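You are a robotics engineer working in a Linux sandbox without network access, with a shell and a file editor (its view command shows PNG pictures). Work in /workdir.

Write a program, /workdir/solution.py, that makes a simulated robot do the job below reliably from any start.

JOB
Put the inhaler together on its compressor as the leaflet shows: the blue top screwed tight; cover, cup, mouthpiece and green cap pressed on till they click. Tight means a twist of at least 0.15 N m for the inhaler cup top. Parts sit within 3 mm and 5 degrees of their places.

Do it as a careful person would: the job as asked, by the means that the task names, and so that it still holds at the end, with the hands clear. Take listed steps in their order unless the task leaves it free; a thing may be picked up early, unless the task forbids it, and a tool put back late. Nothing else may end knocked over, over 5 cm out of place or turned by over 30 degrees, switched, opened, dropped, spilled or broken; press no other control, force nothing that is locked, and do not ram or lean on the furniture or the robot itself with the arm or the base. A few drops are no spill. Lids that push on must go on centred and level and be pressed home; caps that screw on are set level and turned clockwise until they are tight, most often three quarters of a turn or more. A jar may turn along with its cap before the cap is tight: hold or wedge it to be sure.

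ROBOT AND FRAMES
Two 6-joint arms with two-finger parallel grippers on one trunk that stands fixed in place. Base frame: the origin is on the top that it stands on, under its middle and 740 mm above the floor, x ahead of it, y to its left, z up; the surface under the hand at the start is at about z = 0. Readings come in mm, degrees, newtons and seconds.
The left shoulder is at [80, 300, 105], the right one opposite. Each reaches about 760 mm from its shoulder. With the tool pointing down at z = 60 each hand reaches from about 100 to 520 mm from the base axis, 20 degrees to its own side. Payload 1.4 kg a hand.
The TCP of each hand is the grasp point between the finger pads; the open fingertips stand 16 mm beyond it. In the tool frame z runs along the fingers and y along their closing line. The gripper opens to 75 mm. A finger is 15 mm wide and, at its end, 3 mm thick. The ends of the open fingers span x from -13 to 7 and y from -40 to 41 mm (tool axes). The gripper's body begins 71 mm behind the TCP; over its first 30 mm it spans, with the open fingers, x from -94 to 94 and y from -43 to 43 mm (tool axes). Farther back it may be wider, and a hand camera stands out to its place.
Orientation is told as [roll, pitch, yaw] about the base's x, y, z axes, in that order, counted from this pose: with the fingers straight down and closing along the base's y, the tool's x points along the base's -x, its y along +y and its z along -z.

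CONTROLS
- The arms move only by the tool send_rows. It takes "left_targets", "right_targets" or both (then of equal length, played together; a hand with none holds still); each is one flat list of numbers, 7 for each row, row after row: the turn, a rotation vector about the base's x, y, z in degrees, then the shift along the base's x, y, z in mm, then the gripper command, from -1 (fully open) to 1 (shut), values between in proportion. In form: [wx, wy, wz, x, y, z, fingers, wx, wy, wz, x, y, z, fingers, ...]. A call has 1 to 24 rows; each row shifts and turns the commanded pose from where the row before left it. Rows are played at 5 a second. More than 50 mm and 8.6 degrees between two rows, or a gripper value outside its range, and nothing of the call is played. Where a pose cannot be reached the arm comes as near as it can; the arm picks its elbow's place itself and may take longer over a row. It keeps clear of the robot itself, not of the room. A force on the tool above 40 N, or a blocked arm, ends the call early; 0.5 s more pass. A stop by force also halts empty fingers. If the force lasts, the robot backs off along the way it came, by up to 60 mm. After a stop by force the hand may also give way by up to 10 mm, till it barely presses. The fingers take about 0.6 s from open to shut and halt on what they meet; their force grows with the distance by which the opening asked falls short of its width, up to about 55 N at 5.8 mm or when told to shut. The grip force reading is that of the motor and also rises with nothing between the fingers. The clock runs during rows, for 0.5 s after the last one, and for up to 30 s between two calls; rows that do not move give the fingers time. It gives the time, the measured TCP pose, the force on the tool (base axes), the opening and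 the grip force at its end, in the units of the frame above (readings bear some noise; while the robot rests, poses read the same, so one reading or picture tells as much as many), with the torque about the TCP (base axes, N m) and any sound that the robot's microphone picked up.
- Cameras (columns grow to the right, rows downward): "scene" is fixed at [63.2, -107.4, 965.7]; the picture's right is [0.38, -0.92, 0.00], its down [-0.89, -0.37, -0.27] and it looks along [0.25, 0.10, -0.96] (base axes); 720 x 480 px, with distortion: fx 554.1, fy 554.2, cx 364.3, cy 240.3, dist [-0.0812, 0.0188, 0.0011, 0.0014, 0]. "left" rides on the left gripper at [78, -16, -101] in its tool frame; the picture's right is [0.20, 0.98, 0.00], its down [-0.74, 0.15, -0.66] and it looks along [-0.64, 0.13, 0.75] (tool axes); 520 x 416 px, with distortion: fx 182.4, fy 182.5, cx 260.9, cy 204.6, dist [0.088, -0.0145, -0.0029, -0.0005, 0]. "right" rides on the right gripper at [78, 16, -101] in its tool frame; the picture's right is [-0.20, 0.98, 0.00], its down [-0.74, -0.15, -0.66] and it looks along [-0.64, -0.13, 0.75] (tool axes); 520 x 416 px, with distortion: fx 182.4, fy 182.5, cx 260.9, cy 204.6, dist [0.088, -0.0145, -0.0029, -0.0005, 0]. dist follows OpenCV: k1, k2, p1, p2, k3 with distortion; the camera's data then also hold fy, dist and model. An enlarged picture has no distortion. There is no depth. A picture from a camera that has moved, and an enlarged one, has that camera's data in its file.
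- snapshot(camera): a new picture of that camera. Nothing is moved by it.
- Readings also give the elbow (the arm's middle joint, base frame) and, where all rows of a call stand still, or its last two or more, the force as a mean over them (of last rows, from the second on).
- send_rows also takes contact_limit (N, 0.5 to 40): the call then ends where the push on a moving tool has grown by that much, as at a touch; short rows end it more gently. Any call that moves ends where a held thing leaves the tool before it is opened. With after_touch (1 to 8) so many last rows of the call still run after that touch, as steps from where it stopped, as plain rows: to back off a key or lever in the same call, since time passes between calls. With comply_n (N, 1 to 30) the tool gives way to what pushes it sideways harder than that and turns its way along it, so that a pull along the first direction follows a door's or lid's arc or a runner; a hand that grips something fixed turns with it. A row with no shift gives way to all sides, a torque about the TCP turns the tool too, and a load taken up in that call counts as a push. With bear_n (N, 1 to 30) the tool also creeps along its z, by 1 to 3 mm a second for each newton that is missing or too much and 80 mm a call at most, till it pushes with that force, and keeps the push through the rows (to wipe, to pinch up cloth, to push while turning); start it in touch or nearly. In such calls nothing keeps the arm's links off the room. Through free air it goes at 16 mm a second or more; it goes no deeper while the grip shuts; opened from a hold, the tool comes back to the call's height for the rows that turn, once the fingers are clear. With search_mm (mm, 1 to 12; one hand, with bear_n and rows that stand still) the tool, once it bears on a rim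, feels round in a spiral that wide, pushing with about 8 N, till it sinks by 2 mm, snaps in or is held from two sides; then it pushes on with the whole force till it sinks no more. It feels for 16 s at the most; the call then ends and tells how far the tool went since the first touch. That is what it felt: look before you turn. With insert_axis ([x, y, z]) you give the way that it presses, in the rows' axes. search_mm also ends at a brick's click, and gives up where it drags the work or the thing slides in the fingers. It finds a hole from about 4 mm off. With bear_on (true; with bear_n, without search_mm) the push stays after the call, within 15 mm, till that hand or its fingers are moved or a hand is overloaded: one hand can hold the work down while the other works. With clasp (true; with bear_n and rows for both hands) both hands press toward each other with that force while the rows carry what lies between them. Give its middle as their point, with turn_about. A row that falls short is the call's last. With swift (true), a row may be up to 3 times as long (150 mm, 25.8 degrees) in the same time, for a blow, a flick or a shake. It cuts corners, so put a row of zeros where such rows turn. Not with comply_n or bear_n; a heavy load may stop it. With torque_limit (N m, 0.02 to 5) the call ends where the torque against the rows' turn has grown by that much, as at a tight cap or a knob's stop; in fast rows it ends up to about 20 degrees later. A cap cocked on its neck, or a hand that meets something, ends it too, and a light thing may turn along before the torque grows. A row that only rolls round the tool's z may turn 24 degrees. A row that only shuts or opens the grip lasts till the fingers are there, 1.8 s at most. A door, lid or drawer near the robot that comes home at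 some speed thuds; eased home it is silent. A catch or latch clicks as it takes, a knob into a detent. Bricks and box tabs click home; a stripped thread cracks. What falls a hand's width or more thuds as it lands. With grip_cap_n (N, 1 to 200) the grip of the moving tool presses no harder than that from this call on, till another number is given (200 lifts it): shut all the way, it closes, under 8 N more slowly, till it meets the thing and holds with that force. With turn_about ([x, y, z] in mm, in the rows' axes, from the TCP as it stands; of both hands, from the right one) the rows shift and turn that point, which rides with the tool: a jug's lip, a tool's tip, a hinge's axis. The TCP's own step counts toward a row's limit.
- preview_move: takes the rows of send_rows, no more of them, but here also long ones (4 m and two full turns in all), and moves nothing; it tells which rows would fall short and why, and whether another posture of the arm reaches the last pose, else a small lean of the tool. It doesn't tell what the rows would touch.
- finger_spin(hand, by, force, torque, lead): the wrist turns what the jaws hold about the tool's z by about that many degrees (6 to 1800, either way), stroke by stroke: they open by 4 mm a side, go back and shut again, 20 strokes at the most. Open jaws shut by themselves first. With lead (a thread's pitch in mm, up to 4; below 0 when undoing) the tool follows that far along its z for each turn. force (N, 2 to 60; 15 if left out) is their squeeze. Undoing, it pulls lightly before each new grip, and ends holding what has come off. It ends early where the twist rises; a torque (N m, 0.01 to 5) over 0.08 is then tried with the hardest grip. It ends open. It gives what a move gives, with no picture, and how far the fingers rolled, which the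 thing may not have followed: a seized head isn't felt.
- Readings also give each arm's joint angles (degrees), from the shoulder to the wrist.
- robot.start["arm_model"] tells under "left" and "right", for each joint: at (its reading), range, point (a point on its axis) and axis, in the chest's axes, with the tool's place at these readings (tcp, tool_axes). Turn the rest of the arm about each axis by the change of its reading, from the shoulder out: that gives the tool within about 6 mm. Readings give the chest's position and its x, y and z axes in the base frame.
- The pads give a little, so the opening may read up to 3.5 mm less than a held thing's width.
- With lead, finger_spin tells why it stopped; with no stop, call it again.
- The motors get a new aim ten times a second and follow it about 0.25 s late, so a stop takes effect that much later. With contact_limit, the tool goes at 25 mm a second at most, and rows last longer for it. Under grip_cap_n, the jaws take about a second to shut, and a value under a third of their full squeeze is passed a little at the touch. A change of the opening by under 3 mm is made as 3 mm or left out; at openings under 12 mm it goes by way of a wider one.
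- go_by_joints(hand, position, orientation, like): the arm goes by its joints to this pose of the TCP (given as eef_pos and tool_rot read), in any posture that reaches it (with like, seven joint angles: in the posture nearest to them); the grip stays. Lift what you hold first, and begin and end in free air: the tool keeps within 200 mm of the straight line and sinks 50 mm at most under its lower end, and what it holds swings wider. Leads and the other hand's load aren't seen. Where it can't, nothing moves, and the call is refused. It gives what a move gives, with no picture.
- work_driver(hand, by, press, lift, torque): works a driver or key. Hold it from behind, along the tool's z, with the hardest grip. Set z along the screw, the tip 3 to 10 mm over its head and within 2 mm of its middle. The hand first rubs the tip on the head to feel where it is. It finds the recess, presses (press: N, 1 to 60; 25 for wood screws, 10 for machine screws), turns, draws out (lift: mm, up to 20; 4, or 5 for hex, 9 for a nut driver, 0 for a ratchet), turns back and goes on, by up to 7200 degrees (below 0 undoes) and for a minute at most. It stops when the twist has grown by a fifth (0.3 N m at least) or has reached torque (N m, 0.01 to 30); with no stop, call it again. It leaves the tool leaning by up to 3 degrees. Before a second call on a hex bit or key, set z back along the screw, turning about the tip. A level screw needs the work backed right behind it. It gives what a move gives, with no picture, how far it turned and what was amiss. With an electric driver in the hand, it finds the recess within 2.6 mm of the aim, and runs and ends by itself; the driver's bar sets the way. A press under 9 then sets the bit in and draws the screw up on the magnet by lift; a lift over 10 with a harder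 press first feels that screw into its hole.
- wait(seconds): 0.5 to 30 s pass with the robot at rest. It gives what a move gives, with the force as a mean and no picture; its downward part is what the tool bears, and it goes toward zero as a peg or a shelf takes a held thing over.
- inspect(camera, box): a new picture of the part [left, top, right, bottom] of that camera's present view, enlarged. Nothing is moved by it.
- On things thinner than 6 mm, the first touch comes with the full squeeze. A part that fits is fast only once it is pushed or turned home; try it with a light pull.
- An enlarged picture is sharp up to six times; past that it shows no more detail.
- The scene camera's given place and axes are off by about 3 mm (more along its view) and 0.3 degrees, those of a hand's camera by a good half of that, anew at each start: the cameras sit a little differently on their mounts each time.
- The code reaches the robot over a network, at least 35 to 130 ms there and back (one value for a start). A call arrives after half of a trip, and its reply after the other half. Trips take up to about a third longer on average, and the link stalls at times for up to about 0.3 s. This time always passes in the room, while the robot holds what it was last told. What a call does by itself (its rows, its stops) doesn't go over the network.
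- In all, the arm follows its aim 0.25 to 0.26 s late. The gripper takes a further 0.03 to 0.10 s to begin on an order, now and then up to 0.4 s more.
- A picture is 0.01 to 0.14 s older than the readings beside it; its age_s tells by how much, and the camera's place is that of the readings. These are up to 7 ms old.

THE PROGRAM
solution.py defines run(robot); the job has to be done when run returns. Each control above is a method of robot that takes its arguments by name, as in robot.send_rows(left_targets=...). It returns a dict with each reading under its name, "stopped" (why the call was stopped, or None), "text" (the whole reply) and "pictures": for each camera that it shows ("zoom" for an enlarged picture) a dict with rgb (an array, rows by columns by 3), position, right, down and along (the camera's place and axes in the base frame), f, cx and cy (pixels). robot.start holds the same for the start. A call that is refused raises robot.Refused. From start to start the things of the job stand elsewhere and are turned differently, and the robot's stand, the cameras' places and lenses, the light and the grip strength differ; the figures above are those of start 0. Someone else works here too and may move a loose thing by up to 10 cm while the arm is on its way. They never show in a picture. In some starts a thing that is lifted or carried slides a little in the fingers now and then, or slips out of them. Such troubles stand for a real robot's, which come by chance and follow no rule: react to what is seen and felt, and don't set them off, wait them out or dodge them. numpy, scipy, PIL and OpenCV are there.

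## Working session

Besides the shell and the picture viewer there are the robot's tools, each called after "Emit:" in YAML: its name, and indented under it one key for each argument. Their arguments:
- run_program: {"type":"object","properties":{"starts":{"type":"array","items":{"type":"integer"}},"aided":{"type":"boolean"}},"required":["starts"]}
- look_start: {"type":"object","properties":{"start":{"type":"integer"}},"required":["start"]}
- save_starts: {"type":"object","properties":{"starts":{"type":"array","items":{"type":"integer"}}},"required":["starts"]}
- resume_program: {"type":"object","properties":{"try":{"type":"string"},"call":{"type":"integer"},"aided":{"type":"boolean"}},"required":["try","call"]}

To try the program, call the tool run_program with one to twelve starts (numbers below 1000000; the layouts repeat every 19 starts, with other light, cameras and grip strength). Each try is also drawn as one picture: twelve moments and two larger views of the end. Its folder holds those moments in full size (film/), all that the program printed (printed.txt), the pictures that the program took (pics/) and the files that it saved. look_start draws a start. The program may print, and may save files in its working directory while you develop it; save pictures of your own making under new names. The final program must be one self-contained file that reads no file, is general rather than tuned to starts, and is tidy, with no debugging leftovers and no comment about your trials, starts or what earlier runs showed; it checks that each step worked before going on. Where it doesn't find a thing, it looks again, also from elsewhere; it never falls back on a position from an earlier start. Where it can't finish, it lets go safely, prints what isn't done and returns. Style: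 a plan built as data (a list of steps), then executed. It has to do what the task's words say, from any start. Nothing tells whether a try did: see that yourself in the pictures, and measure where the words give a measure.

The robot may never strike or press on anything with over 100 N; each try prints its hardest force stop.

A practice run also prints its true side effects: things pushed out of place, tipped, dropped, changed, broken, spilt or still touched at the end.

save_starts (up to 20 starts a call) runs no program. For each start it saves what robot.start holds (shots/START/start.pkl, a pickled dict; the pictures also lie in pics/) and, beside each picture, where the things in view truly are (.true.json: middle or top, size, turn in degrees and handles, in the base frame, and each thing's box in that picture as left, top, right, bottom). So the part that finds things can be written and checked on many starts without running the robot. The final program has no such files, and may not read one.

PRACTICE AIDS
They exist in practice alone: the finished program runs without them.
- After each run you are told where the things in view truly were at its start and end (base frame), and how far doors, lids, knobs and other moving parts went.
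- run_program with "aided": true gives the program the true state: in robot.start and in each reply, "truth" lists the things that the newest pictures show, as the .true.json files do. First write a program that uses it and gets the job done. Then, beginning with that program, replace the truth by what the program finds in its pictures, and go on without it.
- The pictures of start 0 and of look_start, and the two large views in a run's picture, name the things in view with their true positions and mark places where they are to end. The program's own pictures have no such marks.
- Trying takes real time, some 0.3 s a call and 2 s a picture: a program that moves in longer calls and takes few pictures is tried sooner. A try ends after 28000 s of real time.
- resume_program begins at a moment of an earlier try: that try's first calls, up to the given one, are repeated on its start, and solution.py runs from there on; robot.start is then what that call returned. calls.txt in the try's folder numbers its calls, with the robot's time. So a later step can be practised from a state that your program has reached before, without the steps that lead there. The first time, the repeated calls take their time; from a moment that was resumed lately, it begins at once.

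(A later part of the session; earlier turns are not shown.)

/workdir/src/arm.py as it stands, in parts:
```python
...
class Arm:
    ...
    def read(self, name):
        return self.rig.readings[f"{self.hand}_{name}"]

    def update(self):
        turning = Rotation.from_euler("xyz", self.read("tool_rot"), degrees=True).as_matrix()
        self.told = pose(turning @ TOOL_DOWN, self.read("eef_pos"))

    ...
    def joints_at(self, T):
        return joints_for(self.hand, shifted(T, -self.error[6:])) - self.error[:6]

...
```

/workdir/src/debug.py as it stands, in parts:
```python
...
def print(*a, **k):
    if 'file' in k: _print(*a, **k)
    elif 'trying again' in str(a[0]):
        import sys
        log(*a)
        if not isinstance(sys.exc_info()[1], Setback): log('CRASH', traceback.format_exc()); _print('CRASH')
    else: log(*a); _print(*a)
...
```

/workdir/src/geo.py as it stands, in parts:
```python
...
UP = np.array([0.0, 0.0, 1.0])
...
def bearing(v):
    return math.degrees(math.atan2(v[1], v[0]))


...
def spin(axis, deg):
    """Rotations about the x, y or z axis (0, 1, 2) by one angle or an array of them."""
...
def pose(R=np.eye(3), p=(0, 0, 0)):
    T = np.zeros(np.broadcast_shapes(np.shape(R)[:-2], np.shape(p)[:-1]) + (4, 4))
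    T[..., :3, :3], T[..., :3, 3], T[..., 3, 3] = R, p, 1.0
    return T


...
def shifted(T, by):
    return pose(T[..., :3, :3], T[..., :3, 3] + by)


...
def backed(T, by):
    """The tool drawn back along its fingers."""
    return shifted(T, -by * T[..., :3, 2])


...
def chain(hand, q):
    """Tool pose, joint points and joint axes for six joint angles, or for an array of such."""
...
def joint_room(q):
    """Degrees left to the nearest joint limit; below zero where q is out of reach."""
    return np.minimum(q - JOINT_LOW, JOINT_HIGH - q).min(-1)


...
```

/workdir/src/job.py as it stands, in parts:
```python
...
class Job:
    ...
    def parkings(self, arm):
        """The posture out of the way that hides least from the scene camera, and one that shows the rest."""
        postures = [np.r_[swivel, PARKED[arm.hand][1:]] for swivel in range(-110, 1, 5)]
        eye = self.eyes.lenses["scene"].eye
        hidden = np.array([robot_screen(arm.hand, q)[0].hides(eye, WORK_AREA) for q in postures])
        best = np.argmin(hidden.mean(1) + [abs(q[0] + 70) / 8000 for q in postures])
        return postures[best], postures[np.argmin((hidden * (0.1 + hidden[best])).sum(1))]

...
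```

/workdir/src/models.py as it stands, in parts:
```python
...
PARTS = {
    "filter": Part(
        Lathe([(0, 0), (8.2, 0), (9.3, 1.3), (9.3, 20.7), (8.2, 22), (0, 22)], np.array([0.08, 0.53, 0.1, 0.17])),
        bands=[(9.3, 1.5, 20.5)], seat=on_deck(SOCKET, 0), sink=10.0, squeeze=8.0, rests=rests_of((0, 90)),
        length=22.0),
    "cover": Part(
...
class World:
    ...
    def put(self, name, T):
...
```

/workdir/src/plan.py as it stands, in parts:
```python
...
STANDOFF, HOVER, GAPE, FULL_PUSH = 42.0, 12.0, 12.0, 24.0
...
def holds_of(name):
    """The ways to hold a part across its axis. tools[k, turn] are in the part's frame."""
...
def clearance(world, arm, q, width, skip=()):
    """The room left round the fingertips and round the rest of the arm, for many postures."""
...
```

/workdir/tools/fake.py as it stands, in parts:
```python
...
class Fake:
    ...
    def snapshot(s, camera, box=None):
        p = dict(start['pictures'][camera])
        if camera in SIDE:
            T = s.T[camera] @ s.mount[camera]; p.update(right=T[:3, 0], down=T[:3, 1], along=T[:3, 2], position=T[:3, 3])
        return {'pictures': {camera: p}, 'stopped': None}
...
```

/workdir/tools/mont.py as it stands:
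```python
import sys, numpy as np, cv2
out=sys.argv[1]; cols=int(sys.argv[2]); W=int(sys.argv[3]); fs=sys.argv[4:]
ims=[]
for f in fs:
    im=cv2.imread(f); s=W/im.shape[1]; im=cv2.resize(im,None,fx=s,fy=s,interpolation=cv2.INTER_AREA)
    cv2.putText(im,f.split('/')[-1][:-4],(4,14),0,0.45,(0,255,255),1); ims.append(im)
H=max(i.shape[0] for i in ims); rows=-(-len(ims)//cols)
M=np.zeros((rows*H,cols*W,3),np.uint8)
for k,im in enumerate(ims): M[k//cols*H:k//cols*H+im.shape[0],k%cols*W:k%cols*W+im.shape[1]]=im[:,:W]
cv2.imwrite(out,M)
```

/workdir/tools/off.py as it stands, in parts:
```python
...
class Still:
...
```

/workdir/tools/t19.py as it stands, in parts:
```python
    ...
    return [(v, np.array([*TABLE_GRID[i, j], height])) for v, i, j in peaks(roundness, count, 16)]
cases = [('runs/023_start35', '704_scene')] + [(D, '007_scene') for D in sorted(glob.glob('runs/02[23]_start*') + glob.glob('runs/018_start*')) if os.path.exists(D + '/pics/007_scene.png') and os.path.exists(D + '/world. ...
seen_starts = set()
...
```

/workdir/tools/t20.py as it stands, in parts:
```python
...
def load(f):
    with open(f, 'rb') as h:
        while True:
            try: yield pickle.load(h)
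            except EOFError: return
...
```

```bash
cd /workdir && cat tools/t27.py; cat tools/off.py; ls worlds
```

```text
exec(open('/workdir/tools/off.py').read())
D = 'runs/026_start59'
job = Job(Still(D)); W = job.world
for arm in job.arms: arm.told = chain(arm.hand, job.parkings(arm)[0])[0]
W.places.update(pickle.load(open(f'{D}/world.pkl', 'rb')))
W.fitted = ['filter', 'cover', 'cup', 'cone']
for n in W.fitted: W.places[n] = W.seat(n)
print('leaflet', W.places['leaflet'][:3, 3], bearing(W.places['leaflet'][:3, 0]), 'board', W.places['board'][:3, 3])
R = spin(2, 83) @ spin(1, 123); P = pose(R, np.array([484.5, -70.3, 18.1]) - R @ PARTS['top'].shape.centre); W.put('top', P); P = W.places['top']
print('room of the part', W.room(apply(P, PARTS['top'].points), ('top',)).min())
W.shunned = [np.eye(4)]
holds = holds_of('top')
for skip in ((), ('leaflet',), ('board',), ('leaflet', 'board')):
    keep = {n: W.places[n] for n in skip}
    for n in skip: W.places[n] = shifted(keep[n], UP * -500) if n == 'board' else shifted(keep[n], (500, 0, 0))
    for arm in job.arms:
        c = strain(W, arm, holds, P, holds.costs, 25.0); print(skip, arm.hand, np.isfinite(c).sum(), c.min())
    W.places.update(keep)
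import time
for i in range(4):
    t = time.time(); m = plan_move(W, job.arms, 'top'); print(m.arm.hand, m.final, m.goal[:3, 3], angle(m.goal[:3, 2], UP), bearing(m.goal[:3, 2]), m.arm.joints_at(m.pick), time.time() - t); W.put('top', m.goal)
    if m.final: break
"""helpers: load solution.py (no debug) and saved pictures of runs"""
import json, pickle, os, glob, re, sys, numpy as np, cv2
src = ''.join(open(f'/workdir/src/{n}.py').read() for n in 'geo vision models arm find plan eyes job'.split())
exec(compile(src, 'sol', 'exec'))
np.set_printoptions(precision=2, suppress=True, linewidth=200)
def pic(D, n):
    j = json.load(open(f'{D}/pics/{n}.json')); j['rgb'] = cv2.imread(f'{D}/pics/{n}.png')[..., ::-1].copy(); return j
class Still:
    class Refused(Exception): pass
    def __init__(s, D, n=None):
        s.D, s.n = D, n; s.start = pickle.load(open('/workdir/shots/12/start.pkl', 'rb'))
        s.start['pictures'] = {c: pic(D, '000_' + c) for c in ('scene', 'left', 'right')}
    def snapshot(s, camera): return {'pictures': {camera: pic(s.D, s.n)}}
def parked_job(D, n):
    job = Job(Still(D, n))
    for arm in job.arms: arm.told = chain(arm.hand, job.parkings(arm)[0])[0]
    wide = job.eyes.view('scene'); found = find_board(wide); job.world.put('board', found[0]); job.eyes.lenses['scene'].T = wide.T = found[1] @ wide.T; job.eyes.balance('scene', wide)
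    places = pickle.load(open(f'{D}/world.pkl', 'rb')); job.world.places.update(places)
    return job, wide
0.pkl
1.pkl
10.pkl
11.pkl
12.pkl
13.pkl
14.pkl
15.pkl
16.pkl
17.pkl
18.pkl
2.pkl
3.pkl
4.pkl
5.pkl
6.pkl
7.pkl
8.pkl
9.pkl
```

```bash
cd /workdir && python tools/mont.py /tmp/m.jpg 3 480 runs/029_start102/pics/{008,009,010,011,021,022}_zoom.png 2>&1 | tail -1; awk '{print}' runs/029_start103/calls.txt | sed -n '300,440p' | awk '{printf "%s:%s:%s  ", $1,$2,$4} END{print ""}'
```

```text
300:488.9:send_rows  301:488.9:inspect  302:500.5:send_rows  303:503.0:send_rows  304:503.8:go_by_joints  305:503.9:snapshot  306:504.1:inspect  307:504.5:inspect  308:506.4:send_rows  309:506.4:snapshot  310:506.7:inspect  311:507.1:inspect  312:509.1:send_rows  313:510.7:send_rows  314:512.3:send_rows  315:512.3:snapshot  316:512.5:inspect  317:512.9:inspect  318:514.6:send_rows  319:516.1:send_rows  320:516.2:snapshot  321:516.4:inspect  322:516.8:inspect  323:518.5:send_rows  324:520.0:send_rows  325:521.6:send_rows  326:523.2:send_rows  327:523.2:snapshot  328:523.5:inspect  329:523.9:inspect  330:525.6:send_rows  331:527.1:send_rows  332:528.7:send_rows  333:531.1:send_rows  334:532.8:send_rows  335:538.2:send_rows  336:539.0:send_rows  337:540.4:send_rows  338:542.7:send_rows  339:542.8:snapshot  340:543.1:inspect  341:550.3:send_rows  342:552.3:send_rows  343:553.1:go_by_joints  344:553.1:snapshot  345:553.4:inspect  346:556.2:send_rows  347:558.5:send_rows  348:559.3:send_rows  349:566.7:send_rows  350:570.2:send_rows  351:571.6:send_rows  352:572.8:send_rows  353:578.1:send_rows  354:580.5:send_rows  355:582.7:send_rows  356:583.5:send_rows  357:590.4:send_rows  358:594.0:send_rows  359:595.4:send_rows  360:596.5:send_rows  361:601.9:send_rows  362:604.3:send_rows  363:606.6:send_rows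  364:607.4:send_rows  365:614.0:send_rows  366:617.5:send_rows  367:618.7:send_rows  368:619.9:send_rows  369:625.2:send_rows  370:627.6:send_rows  371:630.0:send_rows  372:630.7:send_rows  373:639.3:send_rows  374:642.9:send_rows  375:644.3:send_rows  376:645.4:send_rows  377:650.8:send_rows  378:653.2:send_rows  379:655.5:send_rows  380:656.3:send_rows  381:663.3:send_rows  382:666.8:send_rows  383:668.0:send_rows  384:669.2:send_rows  385:674.5:send_rows  386:676.9:send_rows  387:679.3:send_rows  388:680.0:send_rows  389:688.2:send_rows  390:693.6:send_rows  391:698.2:send_rows  392:699.5:send_rows  393:700.7:send_rows  394:706.1:send_rows  395:708.4:send_rows  396:710.6:send_rows  397:711.4:send_rows  398:719.6:send_rows  399:724.9:send_rows  400:729.6:send_rows  401:731.0:send_rows  402:732.1:send_rows  403:737.5:send_rows  404:739.9:send_rows  405:742.0:send_rows  406:742.8:send_rows  407:750.6:send_rows  408:757.7:send_rows  409:762.6:send_rows  410:763.4:go_by_joints  411:766.2:send_rows  412:767.5:send_rows  413:768.7:send_rows  414:774.1:send_rows  415:776.5:send_rows  416:777.2:go_by_joints  417:778.4:send_rows  418:780.8:send_rows  419:782.1:send_rows  420:786.8:send_rows  421:787.5:go_by_joints  422:787.6:snapshot  423:791.5:inspect  424:794.8:send_rows  425:797.2:send_rows  426:798.5:send_rows  427:804.0:send_rows  428:806.1:send_rows  429:806.9:go_by_joints  430:807.0:snapshot  431:807.9:inspect  432:809.0:inspect  433:813.2:send_rows  434:814.0:go_by_joints  435:817.2:send_rows  436:817.9:go_by_joints  437:818.0:snapshot  438:818.1:inspect  439:823.5:send_rows  440:824.3:go_by_joints  
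```

```bash
cd /workdir && cp solution.py /tmp/final_029.py && cat > solution.py <<'E'
def run(robot):
    s = robot.start
    print({k: s[k] for k in s if k.startswith("left_") or k in ("t", "stopped", "heard")})
    print(str(s.get("text"))[:300].replace("\n", " | "))
    r = robot.snapshot(camera="scene")
    robot.snapshot(camera="left")
E
```

```text
(no output)
```

Emit:
resume_program:
  try: "029_start103"
  call: 407
  aided: true

```text
start 103: the program ran to its end; ended at 751 s after 2 calls; force stops 0; side effects: nb top is still touched; picture: runs/030_start103/film.png
truly, at the start (base frame, mm): inhaler compressor middle [396.0, 27.0, 49.0], turned -92.0 degrees; felt air filter middle [251.0, -98.0, 19.0], turned 95.0 degrees; mist jet cone middle [444.0, 187.0, 31.0], turned 91.0 degrees; air filter cover middle [212.0, 109.0, 21.0], turned 120.0 degrees; inhaler medicine cup middle [272.0, 14.0, 27.0], turned 176.0 degrees; inhaler cup top middle [440.0, -244.0, 29.0], turned -68.0 degrees; inhaler mouthpiece middle [315.0, -118.0, 20.0], turned -175.0 degrees; air valve cap middle [203.0, 220.0, 15.0], turned -114.0 degrees; blue work board middle [331.0, -7.0, 11.0], turned -86.0 degrees; inhaler leaflet middle [605.0, 30.0, 133.0], turned -91.0 degrees
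truly, at the end (base frame, mm): inhaler compressor middle [392.0, 27.0, 49.0], turned -96.0 degrees; mist jet cone middle [388.0, -12.0, 115.0], turned 132.0 degrees; air filter cover middle [397.0, 73.0, 89.0], turned -126.0 degrees; inhaler medicine cup middle [388.0, -13.0, 100.0], turned -159.0 degrees; inhaler cup top middle [388.0, -13.0, 136.0], turned -78.0 degrees; inhaler mouthpiece middle [315.0, -117.0, 21.0], turned -178.0 degrees; blue work board middle [331.0, -6.0, 11.0], turned -86.0 degrees; inhaler leaflet middle [605.0, 30.0, 133.0], turned -91.0 degrees
truly, parts that move: left sliding door slides from 0 (shut) to 519 (open) mm: 519 at the start, 519 to 519 on the way, 519 at the end
{'stopped': None, 't': 750.6, 'left_eef_pos': [388.4, -15.7, 114.1], 'left_tool_rot': [-1.6, -51.9, -15.7], 'left_contact_force': [4.7, -7.0, -0.4], 'left_ft_torque': [0.07, 0.03, 0.25], 'left_opening': 42.5, 'left_finger_force': 17.3, 'left_joint angles': [51.0, 10.1, 0.0, 108.1, 14.9, 115.6, 23.3], 'left_elbow': [101.9, 248.1, 365.0]}
t: 750.6 | left_eef_pos: [388.4, -15.7, 114.1] | left_tool_rot: [-1.6, -51.9, -15.7] | left_contact_force: [4.7, -7.0, -0.4] | left_ft_torque: [0.07, 0.03, 0.25] | left_opening: 42.5 | left_finger_force: 17.3 | left_joint angles: [51.0, 10.1, 0.0, 108.1, 14.9, 115.6, 23.3] | left_elbow: [101.9, 248.1, 365.0] | right_
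```

Emit:
resume_program:
  try: "029_start103"
  call: 409
  aided: true

```text
start 103: the program ran to its end; ended at 763 s after 2 calls; force stops 0; side effects: nb top is still touched; picture: runs/031_start103/film.png
truly, at the start (base frame, mm): inhaler compressor middle [396.0, 27.0, 49.0], turned -92.0 degrees; felt air filter middle [251.0, -98.0, 19.0], turned 95.0 degrees; mist jet cone middle [444.0, 187.0, 31.0], turned 91.0 degrees; air filter cover middle [212.0, 109.0, 21.0], turned 120.0 degrees; inhaler medicine cup middle [272.0, 14.0, 27.0], turned 176.0 degrees; inhaler cup top middle [440.0, -244.0, 29.0], turned -68.0 degrees; inhaler mouthpiece middle [315.0, -118.0, 20.0], turned -175.0 degrees; air valve cap middle [203.0, 220.0, 15.0], turned -114.0 degrees; blue work board middle [331.0, -7.0, 11.0], turned -86.0 degrees; inhaler leaflet middle [605.0, 30.0, 133.0], turned -91.0 degrees
truly, at the end (base frame, mm): inhaler compressor middle [378.0, 42.0, 51.0], turned -114.0 degrees; mist jet cone middle [366.0, 4.0, 117.0], turned 113.0 degrees; air filter cover middle [399.0, 83.0, 91.0], turned -144.0 degrees; inhaler medicine cup middle [365.0, 4.0, 102.0], turned -177.0 degrees; inhaler cup top middle [366.0, 4.0, 138.0], turned -107.0 degrees; inhaler mouthpiece middle [315.0, -117.0, 21.0], turned -178.0 degrees; air valve cap middle [203.0, 221.0, 15.0], turned -114.0 degrees; blue work board middle [331.0, -6.0, 11.0], turned -86.0 degrees; inhaler leaflet middle [605.0, 30.0, 133.0], turned -91.0 degrees
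{'stopped': 'stopped in row 10 (left hand): the torque grew by the amount asked; the commanded pose is now the measured one', 't': 762.6, 'left_eef_pos': [362.5, -17.2, 113.2], 'left_tool_rot': [-7.6, -52.6, -92.3], 'left_contact_force': [0.6, -1.0, 0.6], 'left_ft_torque': [-0.03, -0.4, 0.26], 'left_opening': 40.3, 'left_finger_force': 17.8, 'left_joint angles': [33.1, 20.1, 0.0, 92.4, 41.9, 41.9, -51.4], 'left_elbow': [152.9, 240.1, 353.0]}
t: 762.6 | left_eef_pos: [362.5, -17.2, 113.2] | left_tool_rot: [-7.6, -52.6, -92.3] | left_contact_force: [0.6, -1.0, 0.6] | left_ft_torque: [-0.03, -0.4, 0.26] | left_opening: 40.3 | left_finger_force: 17.8 | left_joint angles: [33.1, 20.1, 0.0, 92.4, 41.9, 41.9, -51.4] | left_elbow: [152.9, 240.1, 353.0] | right_e
```

Emit:
resume_program:
  try: "029_start103"
  call: 400
  aided: true

```text
start 103: the program ran to its end; ended at 730 s after 2 calls; force stops 0; side effects: nb top is still touched; picture: runs/032_start103/film.png
truly, at the start (base frame, mm): inhaler compressor middle [396.0, 27.0, 49.0], turned -92.0 degrees; felt air filter middle [251.0, -98.0, 19.0], turned 95.0 degrees; mist jet cone middle [444.0, 187.0, 31.0], turned 91.0 degrees; air filter cover middle [212.0, 109.0, 21.0], turned 120.0 degrees; inhaler medicine cup middle [272.0, 14.0, 27.0], turned 176.0 degrees; inhaler cup top middle [440.0, -244.0, 29.0], turned -68.0 degrees; inhaler mouthpiece middle [315.0, -118.0, 20.0], turned -175.0 degrees; air valve cap middle [203.0, 220.0, 15.0], turned -114.0 degrees; blue work board middle [331.0, -7.0, 11.0], turned -86.0 degrees; inhaler leaflet middle [605.0, 30.0, 133.0], turned -91.0 degrees
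truly, at the end (base frame, mm): inhaler compressor middle [392.0, 27.0, 49.0], turned -96.0 degrees; mist jet cone middle [388.0, -12.0, 115.0], turned 132.0 degrees; air filter cover middle [397.0, 73.0, 89.0], turned -126.0 degrees; inhaler medicine cup middle [388.0, -13.0, 100.0], turned -159.0 degrees; inhaler cup top middle [388.0, -13.0, 136.0], turned -34.0 degrees; inhaler mouthpiece middle [315.0, -117.0, 21.0], turned -178.0 degrees; air valve cap middle [203.0, 221.0, 15.0], turned -114.0 degrees; blue work board middle [331.0, -7.0, 11.0], turned -86.0 degrees; inhaler leaflet middle [605.0, 30.0, 133.0], turned -91.0 degrees
truly, parts that move: left sliding door slides from 0 (shut) to 519 (open) mm: 519 at the start, 519 to 519 on the way, 519 at the end
{'stopped': None, 't': 729.6, 'left_eef_pos': [389.1, -15.9, 111.4], 'left_tool_rot': [3.5, -52.1, -112.6], 'left_contact_force': [-7.2, -2.1, -0.4], 'left_mean force': [-8.23, -1.26, -0.19], 'left_ft_torque': [0.06, -0.17, 0.1], 'left_opening': 41.3, 'left_finger_force': 16.9, 'left_joint angles': [31.0, 28.8, 0.0, 78.8, 56.4, 39.6, -72.4], 'left_elbow': [185.9, 224.1, 335.9]}
t: 729.6 | left_eef_pos: [389.1, -15.9, 111.4] | left_tool_rot: [3.5, -52.1, -112.6] | left_contact_force: [-7.2, -2.1, -0.4] | left_mean force: [-8.23, -1.26, -0.19] | left_ft_torque: [0.06, -0.17, 0.1] | left_opening: 41.3 | left_finger_force: 16.9 | left_joint angles: [31.0, 28.8, 0.0, 78.8, 56.4, 39.6, -72.4] | l
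```

Emit:
resume_program:
  try: "029_start103"
  call: 408
  aided: true

```text
start 103: the program ran to its end; ended at 758 s after 2 calls; force stops 0; side effects: nb top is still touched; picture: runs/033_start103/film.png
truly, at the start (base frame, mm): inhaler compressor middle [396.0, 27.0, 49.0], turned -92.0 degrees; felt air filter middle [251.0, -98.0, 19.0], turned 95.0 degrees; mist jet cone middle [444.0, 187.0, 31.0], turned 91.0 degrees; air filter cover middle [212.0, 109.0, 21.0], turned 120.0 degrees; inhaler medicine cup middle [272.0, 14.0, 27.0], turned 176.0 degrees; inhaler cup top middle [440.0, -244.0, 29.0], turned -68.0 degrees; inhaler mouthpiece middle [315.0, -118.0, 20.0], turned -175.0 degrees; air valve cap middle [203.0, 220.0, 15.0], turned -114.0 degrees; blue work board middle [331.0, -7.0, 11.0], turned -86.0 degrees; inhaler leaflet middle [605.0, 30.0, 133.0], turned -91.0 degrees
truly, at the end (base frame, mm): inhaler compressor middle [382.0, 34.0, 49.0], turned -106.0 degrees; mist jet cone middle [371.0, -4.0, 115.0], turned 121.0 degrees; air filter cover middle [395.0, 78.0, 89.0], turned -136.0 degrees; inhaler medicine cup middle [371.0, -4.0, 100.0], turned -169.0 degrees; inhaler cup top middle [371.0, -4.0, 136.0], turned -98.0 degrees; inhaler mouthpiece middle [315.0, -117.0, 21.0], turned -178.0 degrees; air valve cap middle [203.0, 221.0, 15.0], turned -114.0 degrees; blue work board middle [331.0, -6.0, 11.0], turned -86.0 degrees; inhaler leaflet middle [605.0, 30.0, 133.0], turned -91.0 degrees
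{'stopped': None, 't': 757.7, 'left_eef_pos': [375.1, -20.8, 112.2], 'left_tool_rot': [-0.9, -52.6, -79.6], 'left_contact_force': [-7.0, -3.5, -0.4], 'left_ft_torque': [0.09, -0.28, 0.27], 'left_opening': 40.3, 'left_finger_force': 17.8, 'left_joint angles': [36.0, 11.7, 0.0, 106.1, 19.3, 56.0, -30.4], 'left_elbow': [119.9, 257.1, 364.0]}
t: 757.7 | left_eef_pos: [375.1, -20.8, 112.2] | left_tool_rot: [-0.9, -52.6, -79.6] | left_contact_force: [-7.0, -3.5, -0.4] | left_ft_torque: [0.09, -0.28, 0.27] | left_opening: 40.3 | left_finger_force: 17.8 | left_joint angles: [36.0, 11.7, 0.0, 106.1, 19.3, 56.0, -30.4] | left_elbow: [119.9, 257.1, 364.0] | righ
```

```bash
cd /workdir && cp /tmp/final_029.py solution.py && sed -n 120,175p src/debug.py; for d in runs/02[678]_start*; do echo "$(basename $d) $(grep -E 'twist|torque grew' $d/log.txt | awk '/torque grew/{printf "STOP "; next} /twist/{for(i=1;i<=NF;i++) if($i=="twist") printf "%s ", $(i+1)}')"; done 2>/dev/null | cut -c1-170
```

```text
hook(Eyes, 'sight_seat', a_seat)
def a_onseat(r, dt, self, views, name, like=None):
    seat = self.world.seat(name); o, c, tp = true_centre(name), true_centre('compressor'), true_centre('top')
    more = f" trueyaw {wrap(o['yaw'] - c['yaw']):.1f} topyaw {wrap(tp['yaw'] - c['yaw']) if tp else 0:.1f}" if o and c and name == 'mouthpiece' else ''
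    if r.T is None: return log('onseat', name, 'none', *[overlay(v, [(SHAPES[name], seat)], 'onseat') for v in views], true_of(name) or '')
    log('onseat', name, f'{r.score:.2f}', r.T[:3, 3] - seat[:3, 3], f'tilt {tilt(r.T):.1f} yaw {wrap(bearing(r.T[:3,0]) - bearing(seat[:3,0])):.1f}', f'{dt:.0f}s', *[overlay(v, [(SHAPES[name], r.T)], 'onseat', f'{r.score:.2f}') for v in views], true_of(name) or '', more)
hook(Eyes, 'find_on_seat', a_onseat)
hook(Eyes, 'find_compressor', lambda r, dt, self, *a: log('compressor', *((self.world.places['compressor'][:3, 3], round(bearing(self.world.places['compressor'][:3, 0]), 1), overlay(STATE['view'], [(SHAPES['compressor'], self.world.places['compressor'])], 'comp')) if 'compressor' in self.world.places else ('none',)), true_of('compressor') or ''))
_si = Setback.__init__
def si(self, msg): _si(self, msg); log('SETBACK', msg.split('; the comm')[0], *([STATE['text'][:900].replace(chr(10), ' | ')] if 'short' in msg else []))
Setback.__init__ = si
hook(Job, 'stroke', lambda r, dt, self, arm, first, axis, sweep, *a, **k: log('stroke', f'{7.5 * (len(r) - 1)}/{sweep}', 'off', arm.tool[:3, 3] - arm.tool_at(r[-1])[:3, 3], 'F', np.array(arm.read('contact_force')), 'Mz', arm.read('ft_torque')[2], 'op', arm.read('opening'), arm.read('finger_force')))
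hook(Job, 'twist_released', lambda r, dt, self, arm, *a: log(f'  twist {r:.2f}', 'Mz after', arm.read('ft_torque')[2], 'op', arm.read('opening')))
_play = Arm.play
def play(self, aims, *a, **k):
    _play(self, aims, *a, **k)
    import sys
    fr = {}; f = sys._getframe()
    while f: fr.setdefault(f.f_code.co_name, f.f_locals); f = f.f_back
    if ('press' in fr or 'settle' in fr or 'face' in fr and 'follow' in fr) and self.held:
        h = self.tool @ self.held.grip
        log('  push', 'dip' if 'dip' in fr else 'stir' if 'stir' in fr else 'line' if 'follow' in fr else fr.get('press', {}).get('force', '-'), h[:3, 3] - STATE['job'].world.seat(self.held.name)[:3, 3], 'F', np.array(self.read('contact_force')), 'op', self.read('opening'))
Arm.play = play
hook(Job, '__init__', lambda r, dt, self, robot: STATE.update(job=self))
_co = Job.carry_out
def co(self, name, action):
    if name == 'filter': pickle.dump(self.world.places, open('world.pkl', 'wb'))
    _co(self, name, action); log('DONE', name, f'real {time.time() - T0:.0f}')
Job.carry_out = co
_run = run
_print = print
def print(*a, **k):
    if 'file' in k: _print(*a, **k)
    elif 'trying again' in str(a[0]):
        import sys
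        log(*a)
        if not isinstance(sys.exc_info()[1], Setback): log('CRASH', traceback.format_exc()); _print('CRASH')
    else: log(*a); _print(*a)
def run(robot):
    try: _run(robot)
    except Exception: log(traceback.format_exc()); _print('CRASH', traceback.format_exc()[-150:])
TRACE = open('trace.txt', 'w')
_play2 = Arm.play
def play2(self, aims, *a, **k):
    import sys
    who = '/'.join(sys._getframe(i).f_code.co_name for i in (1, 2, 3)); q0 = self.q
    try: _play2(self, aims, *a, **k)
    finally:
        f = lambda v: ' '.join(f'{x:6.2f}' for x in v)
        odd = [l for l in STATE['text'].split(chr(10)) if not any(l.startswith(p) for p in ('t:', 'left_', 'right_', 'chest', 'truth', 'heard'))]
        _print(f"{self.rig.readings['t']:6.1f} {self.hand[0]} {who[:28]:28s} lag {f(self.q - self.aim)} | moved {f(self.q - q0)} | slack {f(self.slack)} droop {f(self.droop)}", *odd, file=TRACE, flush=True)
Arm.play = play2
026_start25 0.06 0.05 0.02 0.03 0.06 0.05 0.05 0.05 STOP STOP 0.28 
026_start32 0.04 0.11 0.08 0.10 0.09 0.07 -0.01 0.03 STOP STOP 0.68 
026_start36 0.08 0.03 0.03 0.06 0.05 0.05 0.02 0.01 STOP STOP 0.30 
026_start41 0.06 0.04 0.03 -0.02 0.05 0.05 -0.00 0.04 0.39 
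026_start49 0.06 0.01 0.08 0.10 0.07 0.15 STOP STOP 0.27 
026_start50 0.09 0.06 0.06 0.06 0.07 0.11 0.02 0.07 0.22 STOP STOP 0.57 
026_start52 0.04 0.07 -0.01 0.07 0.05 0.01 0.06 STOP STOP 0.19 STOP STOP 0.37 
026_start53 0.04 0.03 0.08 0.08 -0.01 0.04 0.04 0.05 0.53 
026_start57 0.03 0.04 0.01 0.07 0.05 0.08 0.11 STOP STOP 0.67 
026_start59 
027_start19 0.07 0.02 0.02 0.01 0.09 0.10 0.08 0.04 STOP STOP 0.61 
027_start38 0.09 -0.03 -0.05 0.09 -0.00 0.03 0.04 STOP STOP 0.45 
027_start58 -0.02 0.05 0.05 0.05 0.01 0.04 0.05 STOP STOP 0.56 
027_start59 0.08 0.06 0.04 0.13 0.07 0.07 0.04 STOP STOP 0.31 
027_start61 0.05 -0.00 0.03 0.03 0.09 0.05 STOP STOP 0.55 
027_start62 0.06 0.04 0.02 0.04 0.05 0.05 -0.01 STOP STOP 0.24 STOP STOP 0.25 
027_start64 0.02 0.03 0.02 0.03 0.04 0.04 0.03 STOP STOP 0.46 
027_start65 0.09 0.02 0.04 0.02 0.07 0.00 0.06 0.04 STOP STOP 0.28 
027_start66 0.01 -0.00 0.05 0.05 0.03 0.08 0.06 STOP STOP 0.41 
027_start67 0.11 -0.01 0.01 0.01 0.03 0.00 0.05 0.14 STOP STOP 0.22 STOP STOP 0.19 STOP STOP 0.16 STOP STOP 0.26 
027_start73 0.06 0.09 0.02 0.06 -0.01 0.06 0.06 STOP STOP 0.21 STOP STOP 0.24 STOP STOP 0.31 
027_start75 0.02 0.01 0.10 0.13 0.13 0.02 0.10 0.07 0.04 STOP STOP 0.58 
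028_start64 0.07 -0.05 0.12 0.05 0.05 0.00 0.02 STOP STOP 0.56 
028_start76 0.04 -0.02 0.00 0.06 0.09 0.07 0.01 STOP STOP 0.63 
028_start78 0.05 0.05 0.05 -0.00 0.05 0.05 0.03 STOP STOP 0.23 STOP STOP 0.22 STOP STOP 0.20 STOP STOP 0.20 STOP STOP 0.10 STOP STOP 0.17 STOP STOP 0.24 STOP STOP 0.19 ST
028_start79 0.09 0.05 0.04 0.05 0.04 0.12 STOP STOP 0.47 
028_start80 0.08 -0.03 0.03 0.11 0.07 0.13 STOP STOP 0.63 
028_start81 0.05 0.03 0.13 0.07 0.02 0.08 0.06 STOP STOP 0.22 STOP STOP 0.32 
028_start82 0.05 0.06 0.13 0.02 0.08 0.06 -0.01 0.06 STOP STOP 0.31 
028_start83 0.00 0.04 0.05 0.01 0.02 0.01 0.02 STOP STOP 0.64 
028_start85 0.04 0.11 0.04 0.02 0.05 0.04 0.04 STOP STOP 0.43 
028_start86 0.03 0.06 0.03 0.04 0.04 0.08 0.04 STOP STOP 0.47 
028_start87 0.07 0.12 0.05 0.03 0.05 0.07 0.17 STOP STOP 0.37 
028_start89 0.03 0.08 0.14 0.05 0.08 0.08 0.02 0.02 STOP STOP 0.60 
```

```bash
cd /workdir && for d in runs/02[678]_start*; do grep -E '\] stroke|  twist' $d/log.txt | paste -sd' ' | sed 's/\[ *[0-9.]*\] stroke/\n/g' | tail -n +3 | sed "s/^/$(basename $d | cut -c10-) /" ; done > /tmp/strokes.txt; python - <<'E'
import re, numpy as np
rows=[]
for l in open('/tmp/strokes.txt'):
    m=re.match(r'(\d+) +([\d.]+)/([\d.]+) off \[(.*?)\] F \[(.*?)\] Mz (\S+) op (\S+) (\S+) .*twist (\S+) Mz after (\S+)',l)
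    if not m: continue
    s,a,b,off,F,Mz,op,ff,tw,after=m.groups()
    rows.append((int(s),float(a),float(b),np.hypot(*np.fromstring(off,sep=' ')[:2]),float(Mz),float(op),float(ff),float(tw),float(after)))
R=np.array(rows)
free=R[R[:,7]<0.155]; print(len(free),'free: off pct',np.percentile(free[:,3],[50,90,99,100]).round(1),'Mz',np.percentile(free[:,4],[0,10,50,90,100]),'op',np.percentile(free[:,5],[0,10,50,90,100]), 'sweeps', np.unique(free[:,2],return_counts=True))
for r in R[R[:,7]>=0.155]: print(' '.join(f'{v:.2f}'.rstrip('0').rstrip('.') for v in r))
E
```

```text
240 free: off pct [ 1.9  4.2  5.7 17.6] Mz [0.02 0.05 0.08 0.11 0.2 ] op [40.7 42.1 42.6 43.5 43.6] sweeps (array([105., 120., 135., 150., 165.]), array([  9,  80, 120,  25,   6]))
25 37.5 120 1.63 0.34 42.2 16.4 0.28 0.06
32 67.5 120 2.26 0.73 42.5 20.6 0.68 0.06
36 37.5 120 4.22 0.35 42.1 16.7 0.3 0.04
41 120 120 0.41 0.47 42.3 17.1 0.39 0.08
49 22.5 165 3.72 0.3 42.1 17.3 0.27 0.05
50 120 120 4.3 0.24 42.8 19.4 0.22 0.03
50 7.5 120 1.43 0.62 42.5 20 0.57 0.05
52 75 135 3.82 0.25 42.9 16.4 0.19 0.07
52 7.5 135 1.25 0.39 43.5 19.1 0.37 0.03
53 120 120 0.81 0.51 42.8 19.4 0.53 0
57 75 135 1.49 0.71 42.6 17.6 0.67 0.04
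19 60 120 4.5 0.66 43.4 21.8 0.61 0.05
38 75 135 6.75 0.53 42.8 19.1 0.45 0.08
58 67.5 135 1.42 0.59 42.9 20.7 0.56 0.04
59 75 135 1.87 0.37 43.2 15.8 0.31 0.07
61 120 150 2.25 0.6 42.9 22.2 0.55 0.05
62 45 135 3.31 0.28 43.4 16.5 0.24 0.04
62 7.5 135 3.2 0.31 42.2 15.6 0.25 0.07
64 67.5 135 3.26 0.52 42.6 18.5 0.46 0.07
65 45 120 1.1 0.3 42.6 16.9 0.28 0.02
66 90 135 9.92 0.49 42.7 19.8 0.41 0.08
67 22.5 135 8.71 0.28 40.8 17.3 0.22 0.04
67 22.5 135 7.3 0.28 41.3 16.9 0.19 0.08
67 22.5 135 6.84 0.24 41.3 15.9 0.16 0.07
67 22.5 135 8.2 0.32 41.3 16.8 0.26 0.05
73 7.5 150 1.2 0.25 43.1 16.4 0.21 0.04
73 7.5 150 1.84 0.27 43.1 17.3 0.24 0.03
73 7.5 150 1.66 0.33 43.1 16.4 0.31 0.03
75 75 105 1.98 0.65 43.4 19.6 0.58 0.09
64 75 135 2.65 0.62 43.2 20.3 0.56 0.07
76 67.5 135 2.72 0.69 42.6 19.1 0.63 0.07
78 67.5 135 3.53 0.31 43.2 15.9 0.23 0.08
78 7.5 135 4.17 0.26 42.9 16.6 0.22 0.03
78 7.5 135 2.39 0.25 42.9 16.8 0.2 0.05
78 7.5 135 3.88 0.27 42.9 16.6 0.2 0.07
78 7.5 135 2.08 0.24 42.9 26.6 0.17 0.07
78 7.5 135 3.3 0.24 42.9 26.3 0.24 -0.01
78 7.5 135 4.19 0.23 42.9 26.9 0.19 0.03
78 7.5 135 0.92 0.37 42.9 31.9 0.33 0.04
79 105 150 2.34 0.52 42.2 21.1 0.47 0.05
80 120 150 1.9 0.64 43.2 21.9 0.63 0.02
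81 67.5 135 3.49 0.26 42.8 16.5 0.22 0.05
81 30 135 8.91 0.39 42.2 17.8 0.32 0.06
82 45 120 1.21 0.32 42.1 16.2 0.31 0.01
83 67.5 135 1.35 0.69 42.6 18.4 0.64 0.05
85 90 135 0.73 0.48 43.1 20.8 0.43 0.06
86 82.5 135 2 0.5 43.4 21.3 0.47 0.04
87 135 135 2.93 0.12 42.4 16.1 0.17 -0.03
87 82.5 135 3.01 0.46 42.9 20.8 0.37 0.1
89 67.5 120 2.64 0.66 42.6 20.6 0.6 0.07
```

```bash
cd /workdir && cat > tools/t30.py <<'E'
exec(open('/workdir/tools/off.py').read())
D = 'runs/029_start102'
job, wide = None, None
job = Job(Still(D, '007_scene')); W = job.world
for arm in job.arms: arm.told = chain(arm.hand, job.parkings(arm)[0])[0]
W.places.update(pickle.load(open('worlds/7.pkl', 'rb')))
for n, T in W.places.items(): print(n, T[:3, 3], bearing(T[:3, 2]))
holds = holds_of('filter')
for yaw in (82, 172):
    R = spin(2, yaw) @ spin(1, 90); P = pose(R, np.array([127, 333, 9.3]) - R @ PARTS['filter'].shape.centre); W.put('filter', P)
    for flip in PARTS['filter'].flips:
        tools = P @ flip @ holds.tools
        ok = (np.abs(tools[..., 2, 1]) < 0.45) & (tools[..., 2, 2] < 0.1) & np.isfinite(holds.costs)
        wd = np.broadcast_to(holds.widths[:, None], ok.shape)[ok]; T = tools[ok]
        for arm in job.arms:
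            q = arm.joints_at(T); jr = joint_room(q); jb = joint_room(arm.joints_at(backed(T, STANDOFF))); ju = joint_room(arm.joints_at(shifted(T, UP * 25)))
            tips, rest = clearance(W, arm, q, wd + 14, ('filter',))
            r = jr > 0
            print(yaw, arm.hand, len(T), 'reach', r.sum(), 'backed', (r & (jb > -1)).sum(), 'up', (r & (ju > -1)).sum(), 'tips', (r & (tips > -.5)).sum(), 'rest', (r & (rest > 2.5)).sum(), 'best jr', jr.max().round(1), 'best rest', rest[r].max().round(1) if r.any() else None)
            k = np.argsort(-np.minimum(jr, np.minimum(rest, tips + 3)))[:2]
            for i in k: print('    ', q[i].round(), 'z', T[i, :3, 2], 'x', T[i, :3, 0], f'jr {jr[i]:.1f} jb {jb[i]:.1f} ju {ju[i]:.1f} tips {tips[i]:.1f} rest {rest[i]:.1f} w {wd[i]}')
E
python tools/t30.py; python tools/mont.py /tmp/m.jpg 3 480 runs/029_start102/pics/{009,010,011,021,022,027}_zoom.png
```

```text
plates [0. 0. 0.] 0.0
board [287.76   8.34   0.  ] 0.0
peg [ 352.71 -152.68    0.  ] 0.0
compressor [379.06  39.98   0.  ] 0.0
leaflet [467.5  42.5   0. ] 0.0
cone [305.15 223.52   7.86] -132.55516869793865
cap [156.69 349.44  -0.13] 114.92658941013828
top [ 406.38 -240.7     8.87] 70.51125084868376
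filter [136.58 235.57   9.15] 176.73980134392858
mouthpiece [ 285.39 -136.2    22.05] -37.10018873558223
cover [153.19 169.49   5.29] 178.61854541362536
cup [172.81 -11.26  26.8 ] -17.8176797333778
82 left 2308 reach 1459 backed 1297 up 1448 tips 108 rest 16 best jr 28.0 best rest 7.9
     [-60. -10. 146.  63.  83.  21.] z [-0.05 -0.34 -0.94] x [-0.13 -0.93  0.34] jr 25.1 jb 14.5 ju 17.8 tips -3.0 rest 0.1 w 18.6
     [-47.  -4. 143.  66.  90.  38.] z [-0.29 -0.3  -0.91] x [-0.04 -0.94  0.33] jr 22.0 jb 11.9 ju 14.9 tips -2.6 rest -0.1 w 18.6
82 right 2308 reach 355 backed 355 up 343 tips 17 rest 0 best jr 62.0 best rest -23.0
     [73. 80. 14. 92. 60. 79.] z [-0.5   0.07 -0.87] x [-0.86  0.12  0.5 ] jr -11.2 jb -11.2 ju -11.2 tips -18.3 rest -16.8 w 22.0
     [73. 80. 14. 91. 60. 79.] z [-0.5   0.07 -0.87] x [-0.86  0.12  0.5 ] jr -11.2 jb -11.2 ju -11.2 tips -19.8 rest -18.3 w 22.0
82 left 2308 reach 1464 backed 1299 up 1452 tips 105 rest 17 best jr 28.0 best rest 8.1
     [-60. -10. 145.  63.  83.  21.] z [-0.05 -0.34 -0.94] x [-0.13 -0.93  0.34] jr 25.1 jb 14.5 ju 17.9 tips -2.9 rest 0.3 w 18.6
     [-47.  -4. 143.  66.  90.  38.] z [-0.29 -0.3  -0.91] x [-0.04 -0.94  0.33] jr 22.0 jb 11.9 ju 14.9 tips -2.7 rest 0.1 w 18.6
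82 right 2308 reach 358 backed 358 up 346 tips 18 rest 0 best jr 62.0 best rest -23.1
     [73. 80. 14. 92. 60. 79.] z [-0.5   0.07 -0.87] x [-0.86  0.12  0.5 ] jr -11.2 jb -11.2 ju -11.2 tips -18.3 rest -16.8 w 22.0
     [73. 80. 14. 91. 60. 79.] z [-0.5   0.07 -0.87] x [-0.86  0.12  0.5 ] jr -11.2 jb -11.2 ju -11.2 tips -19.8 rest -18.3 w 22.0
172 left 2308 reach 1090 backed 816 up 1064 tips 120 rest 0 best jr 26.9 best rest -1.1
     [-62.   1. 143.  65.  80.  18.] z [-0.07 -0.5  -0.87] x [-0.12 -0.86  0.5 ] jr 23.4 jb 13.0 ju 16.2 tips -3.5 rest -1.1 w 22.0
     [-62.   1. 144.  64.  80.  18.] z [-0.07 -0.5  -0.87] x [-0.12 -0.86  0.5 ] jr 24.0 jb 13.6 ju 16.7 tips -3.7 rest -1.2 w 22.0
172 right 2308 reach 8 backed 8 up 8 tips 4 rest 0 best jr 57.6 best rest -49.6
     [74. 80. 14. 91. 60. 81.] z [-0.5   0.07 -0.87] x [-0.86  0.12  0.5 ] jr -11.2 jb -11.2 ju -11.2 tips -17.2 rest -15.7 w 18.6
     [74. 80. 14. 91. 60. 81.] z [-0.5   0.07 -0.87] x [-0.86  0.12  0.5 ] jr -11.2 jb -11.2 ju -11.2 tips -17.2 rest -15.7 w 18.6
172 left 2308 reach 1080 backed 806 up 1054 tips 123 rest 0 best jr 26.9 best rest -1.1
     [-62.   1. 143.  65.  80.  18.] z [-0.07 -0.5  -0.87] x [-0.12 -0.86  0.5 ] jr 23.4 jb 13.0 ju 16.2 tips -3.5 rest -1.1 w 22.0
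     [-62.   1. 144.  64.  80.  18.] z [-0.07 -0.5  -0.87] x [-0.12 -0.86  0.5 ] jr 24.0 jb 13.6 ju 16.7 tips -3.7 rest -1.2 w 22.0
172 right 2308 reach 8 backed 8 up 8 tips 4 rest 0 best jr 57.6 best rest -49.6
     [74. 80. 14. 91. 60. 81.] z [-0.5   0.07 -0.87] x [-0.86  0.12  0.5 ] jr -11.2 jb -11.2 ju -11.2 tips -17.1 rest -15.7 w 18.6
     [74. 80. 14. 91. 60. 81.] z [-0.5   0.07 -0.87] x [-0.86  0.12  0.5 ] jr -11.2 jb -11.2 ju -11.2 tips -17.2 rest -15.7 w 18.6
```

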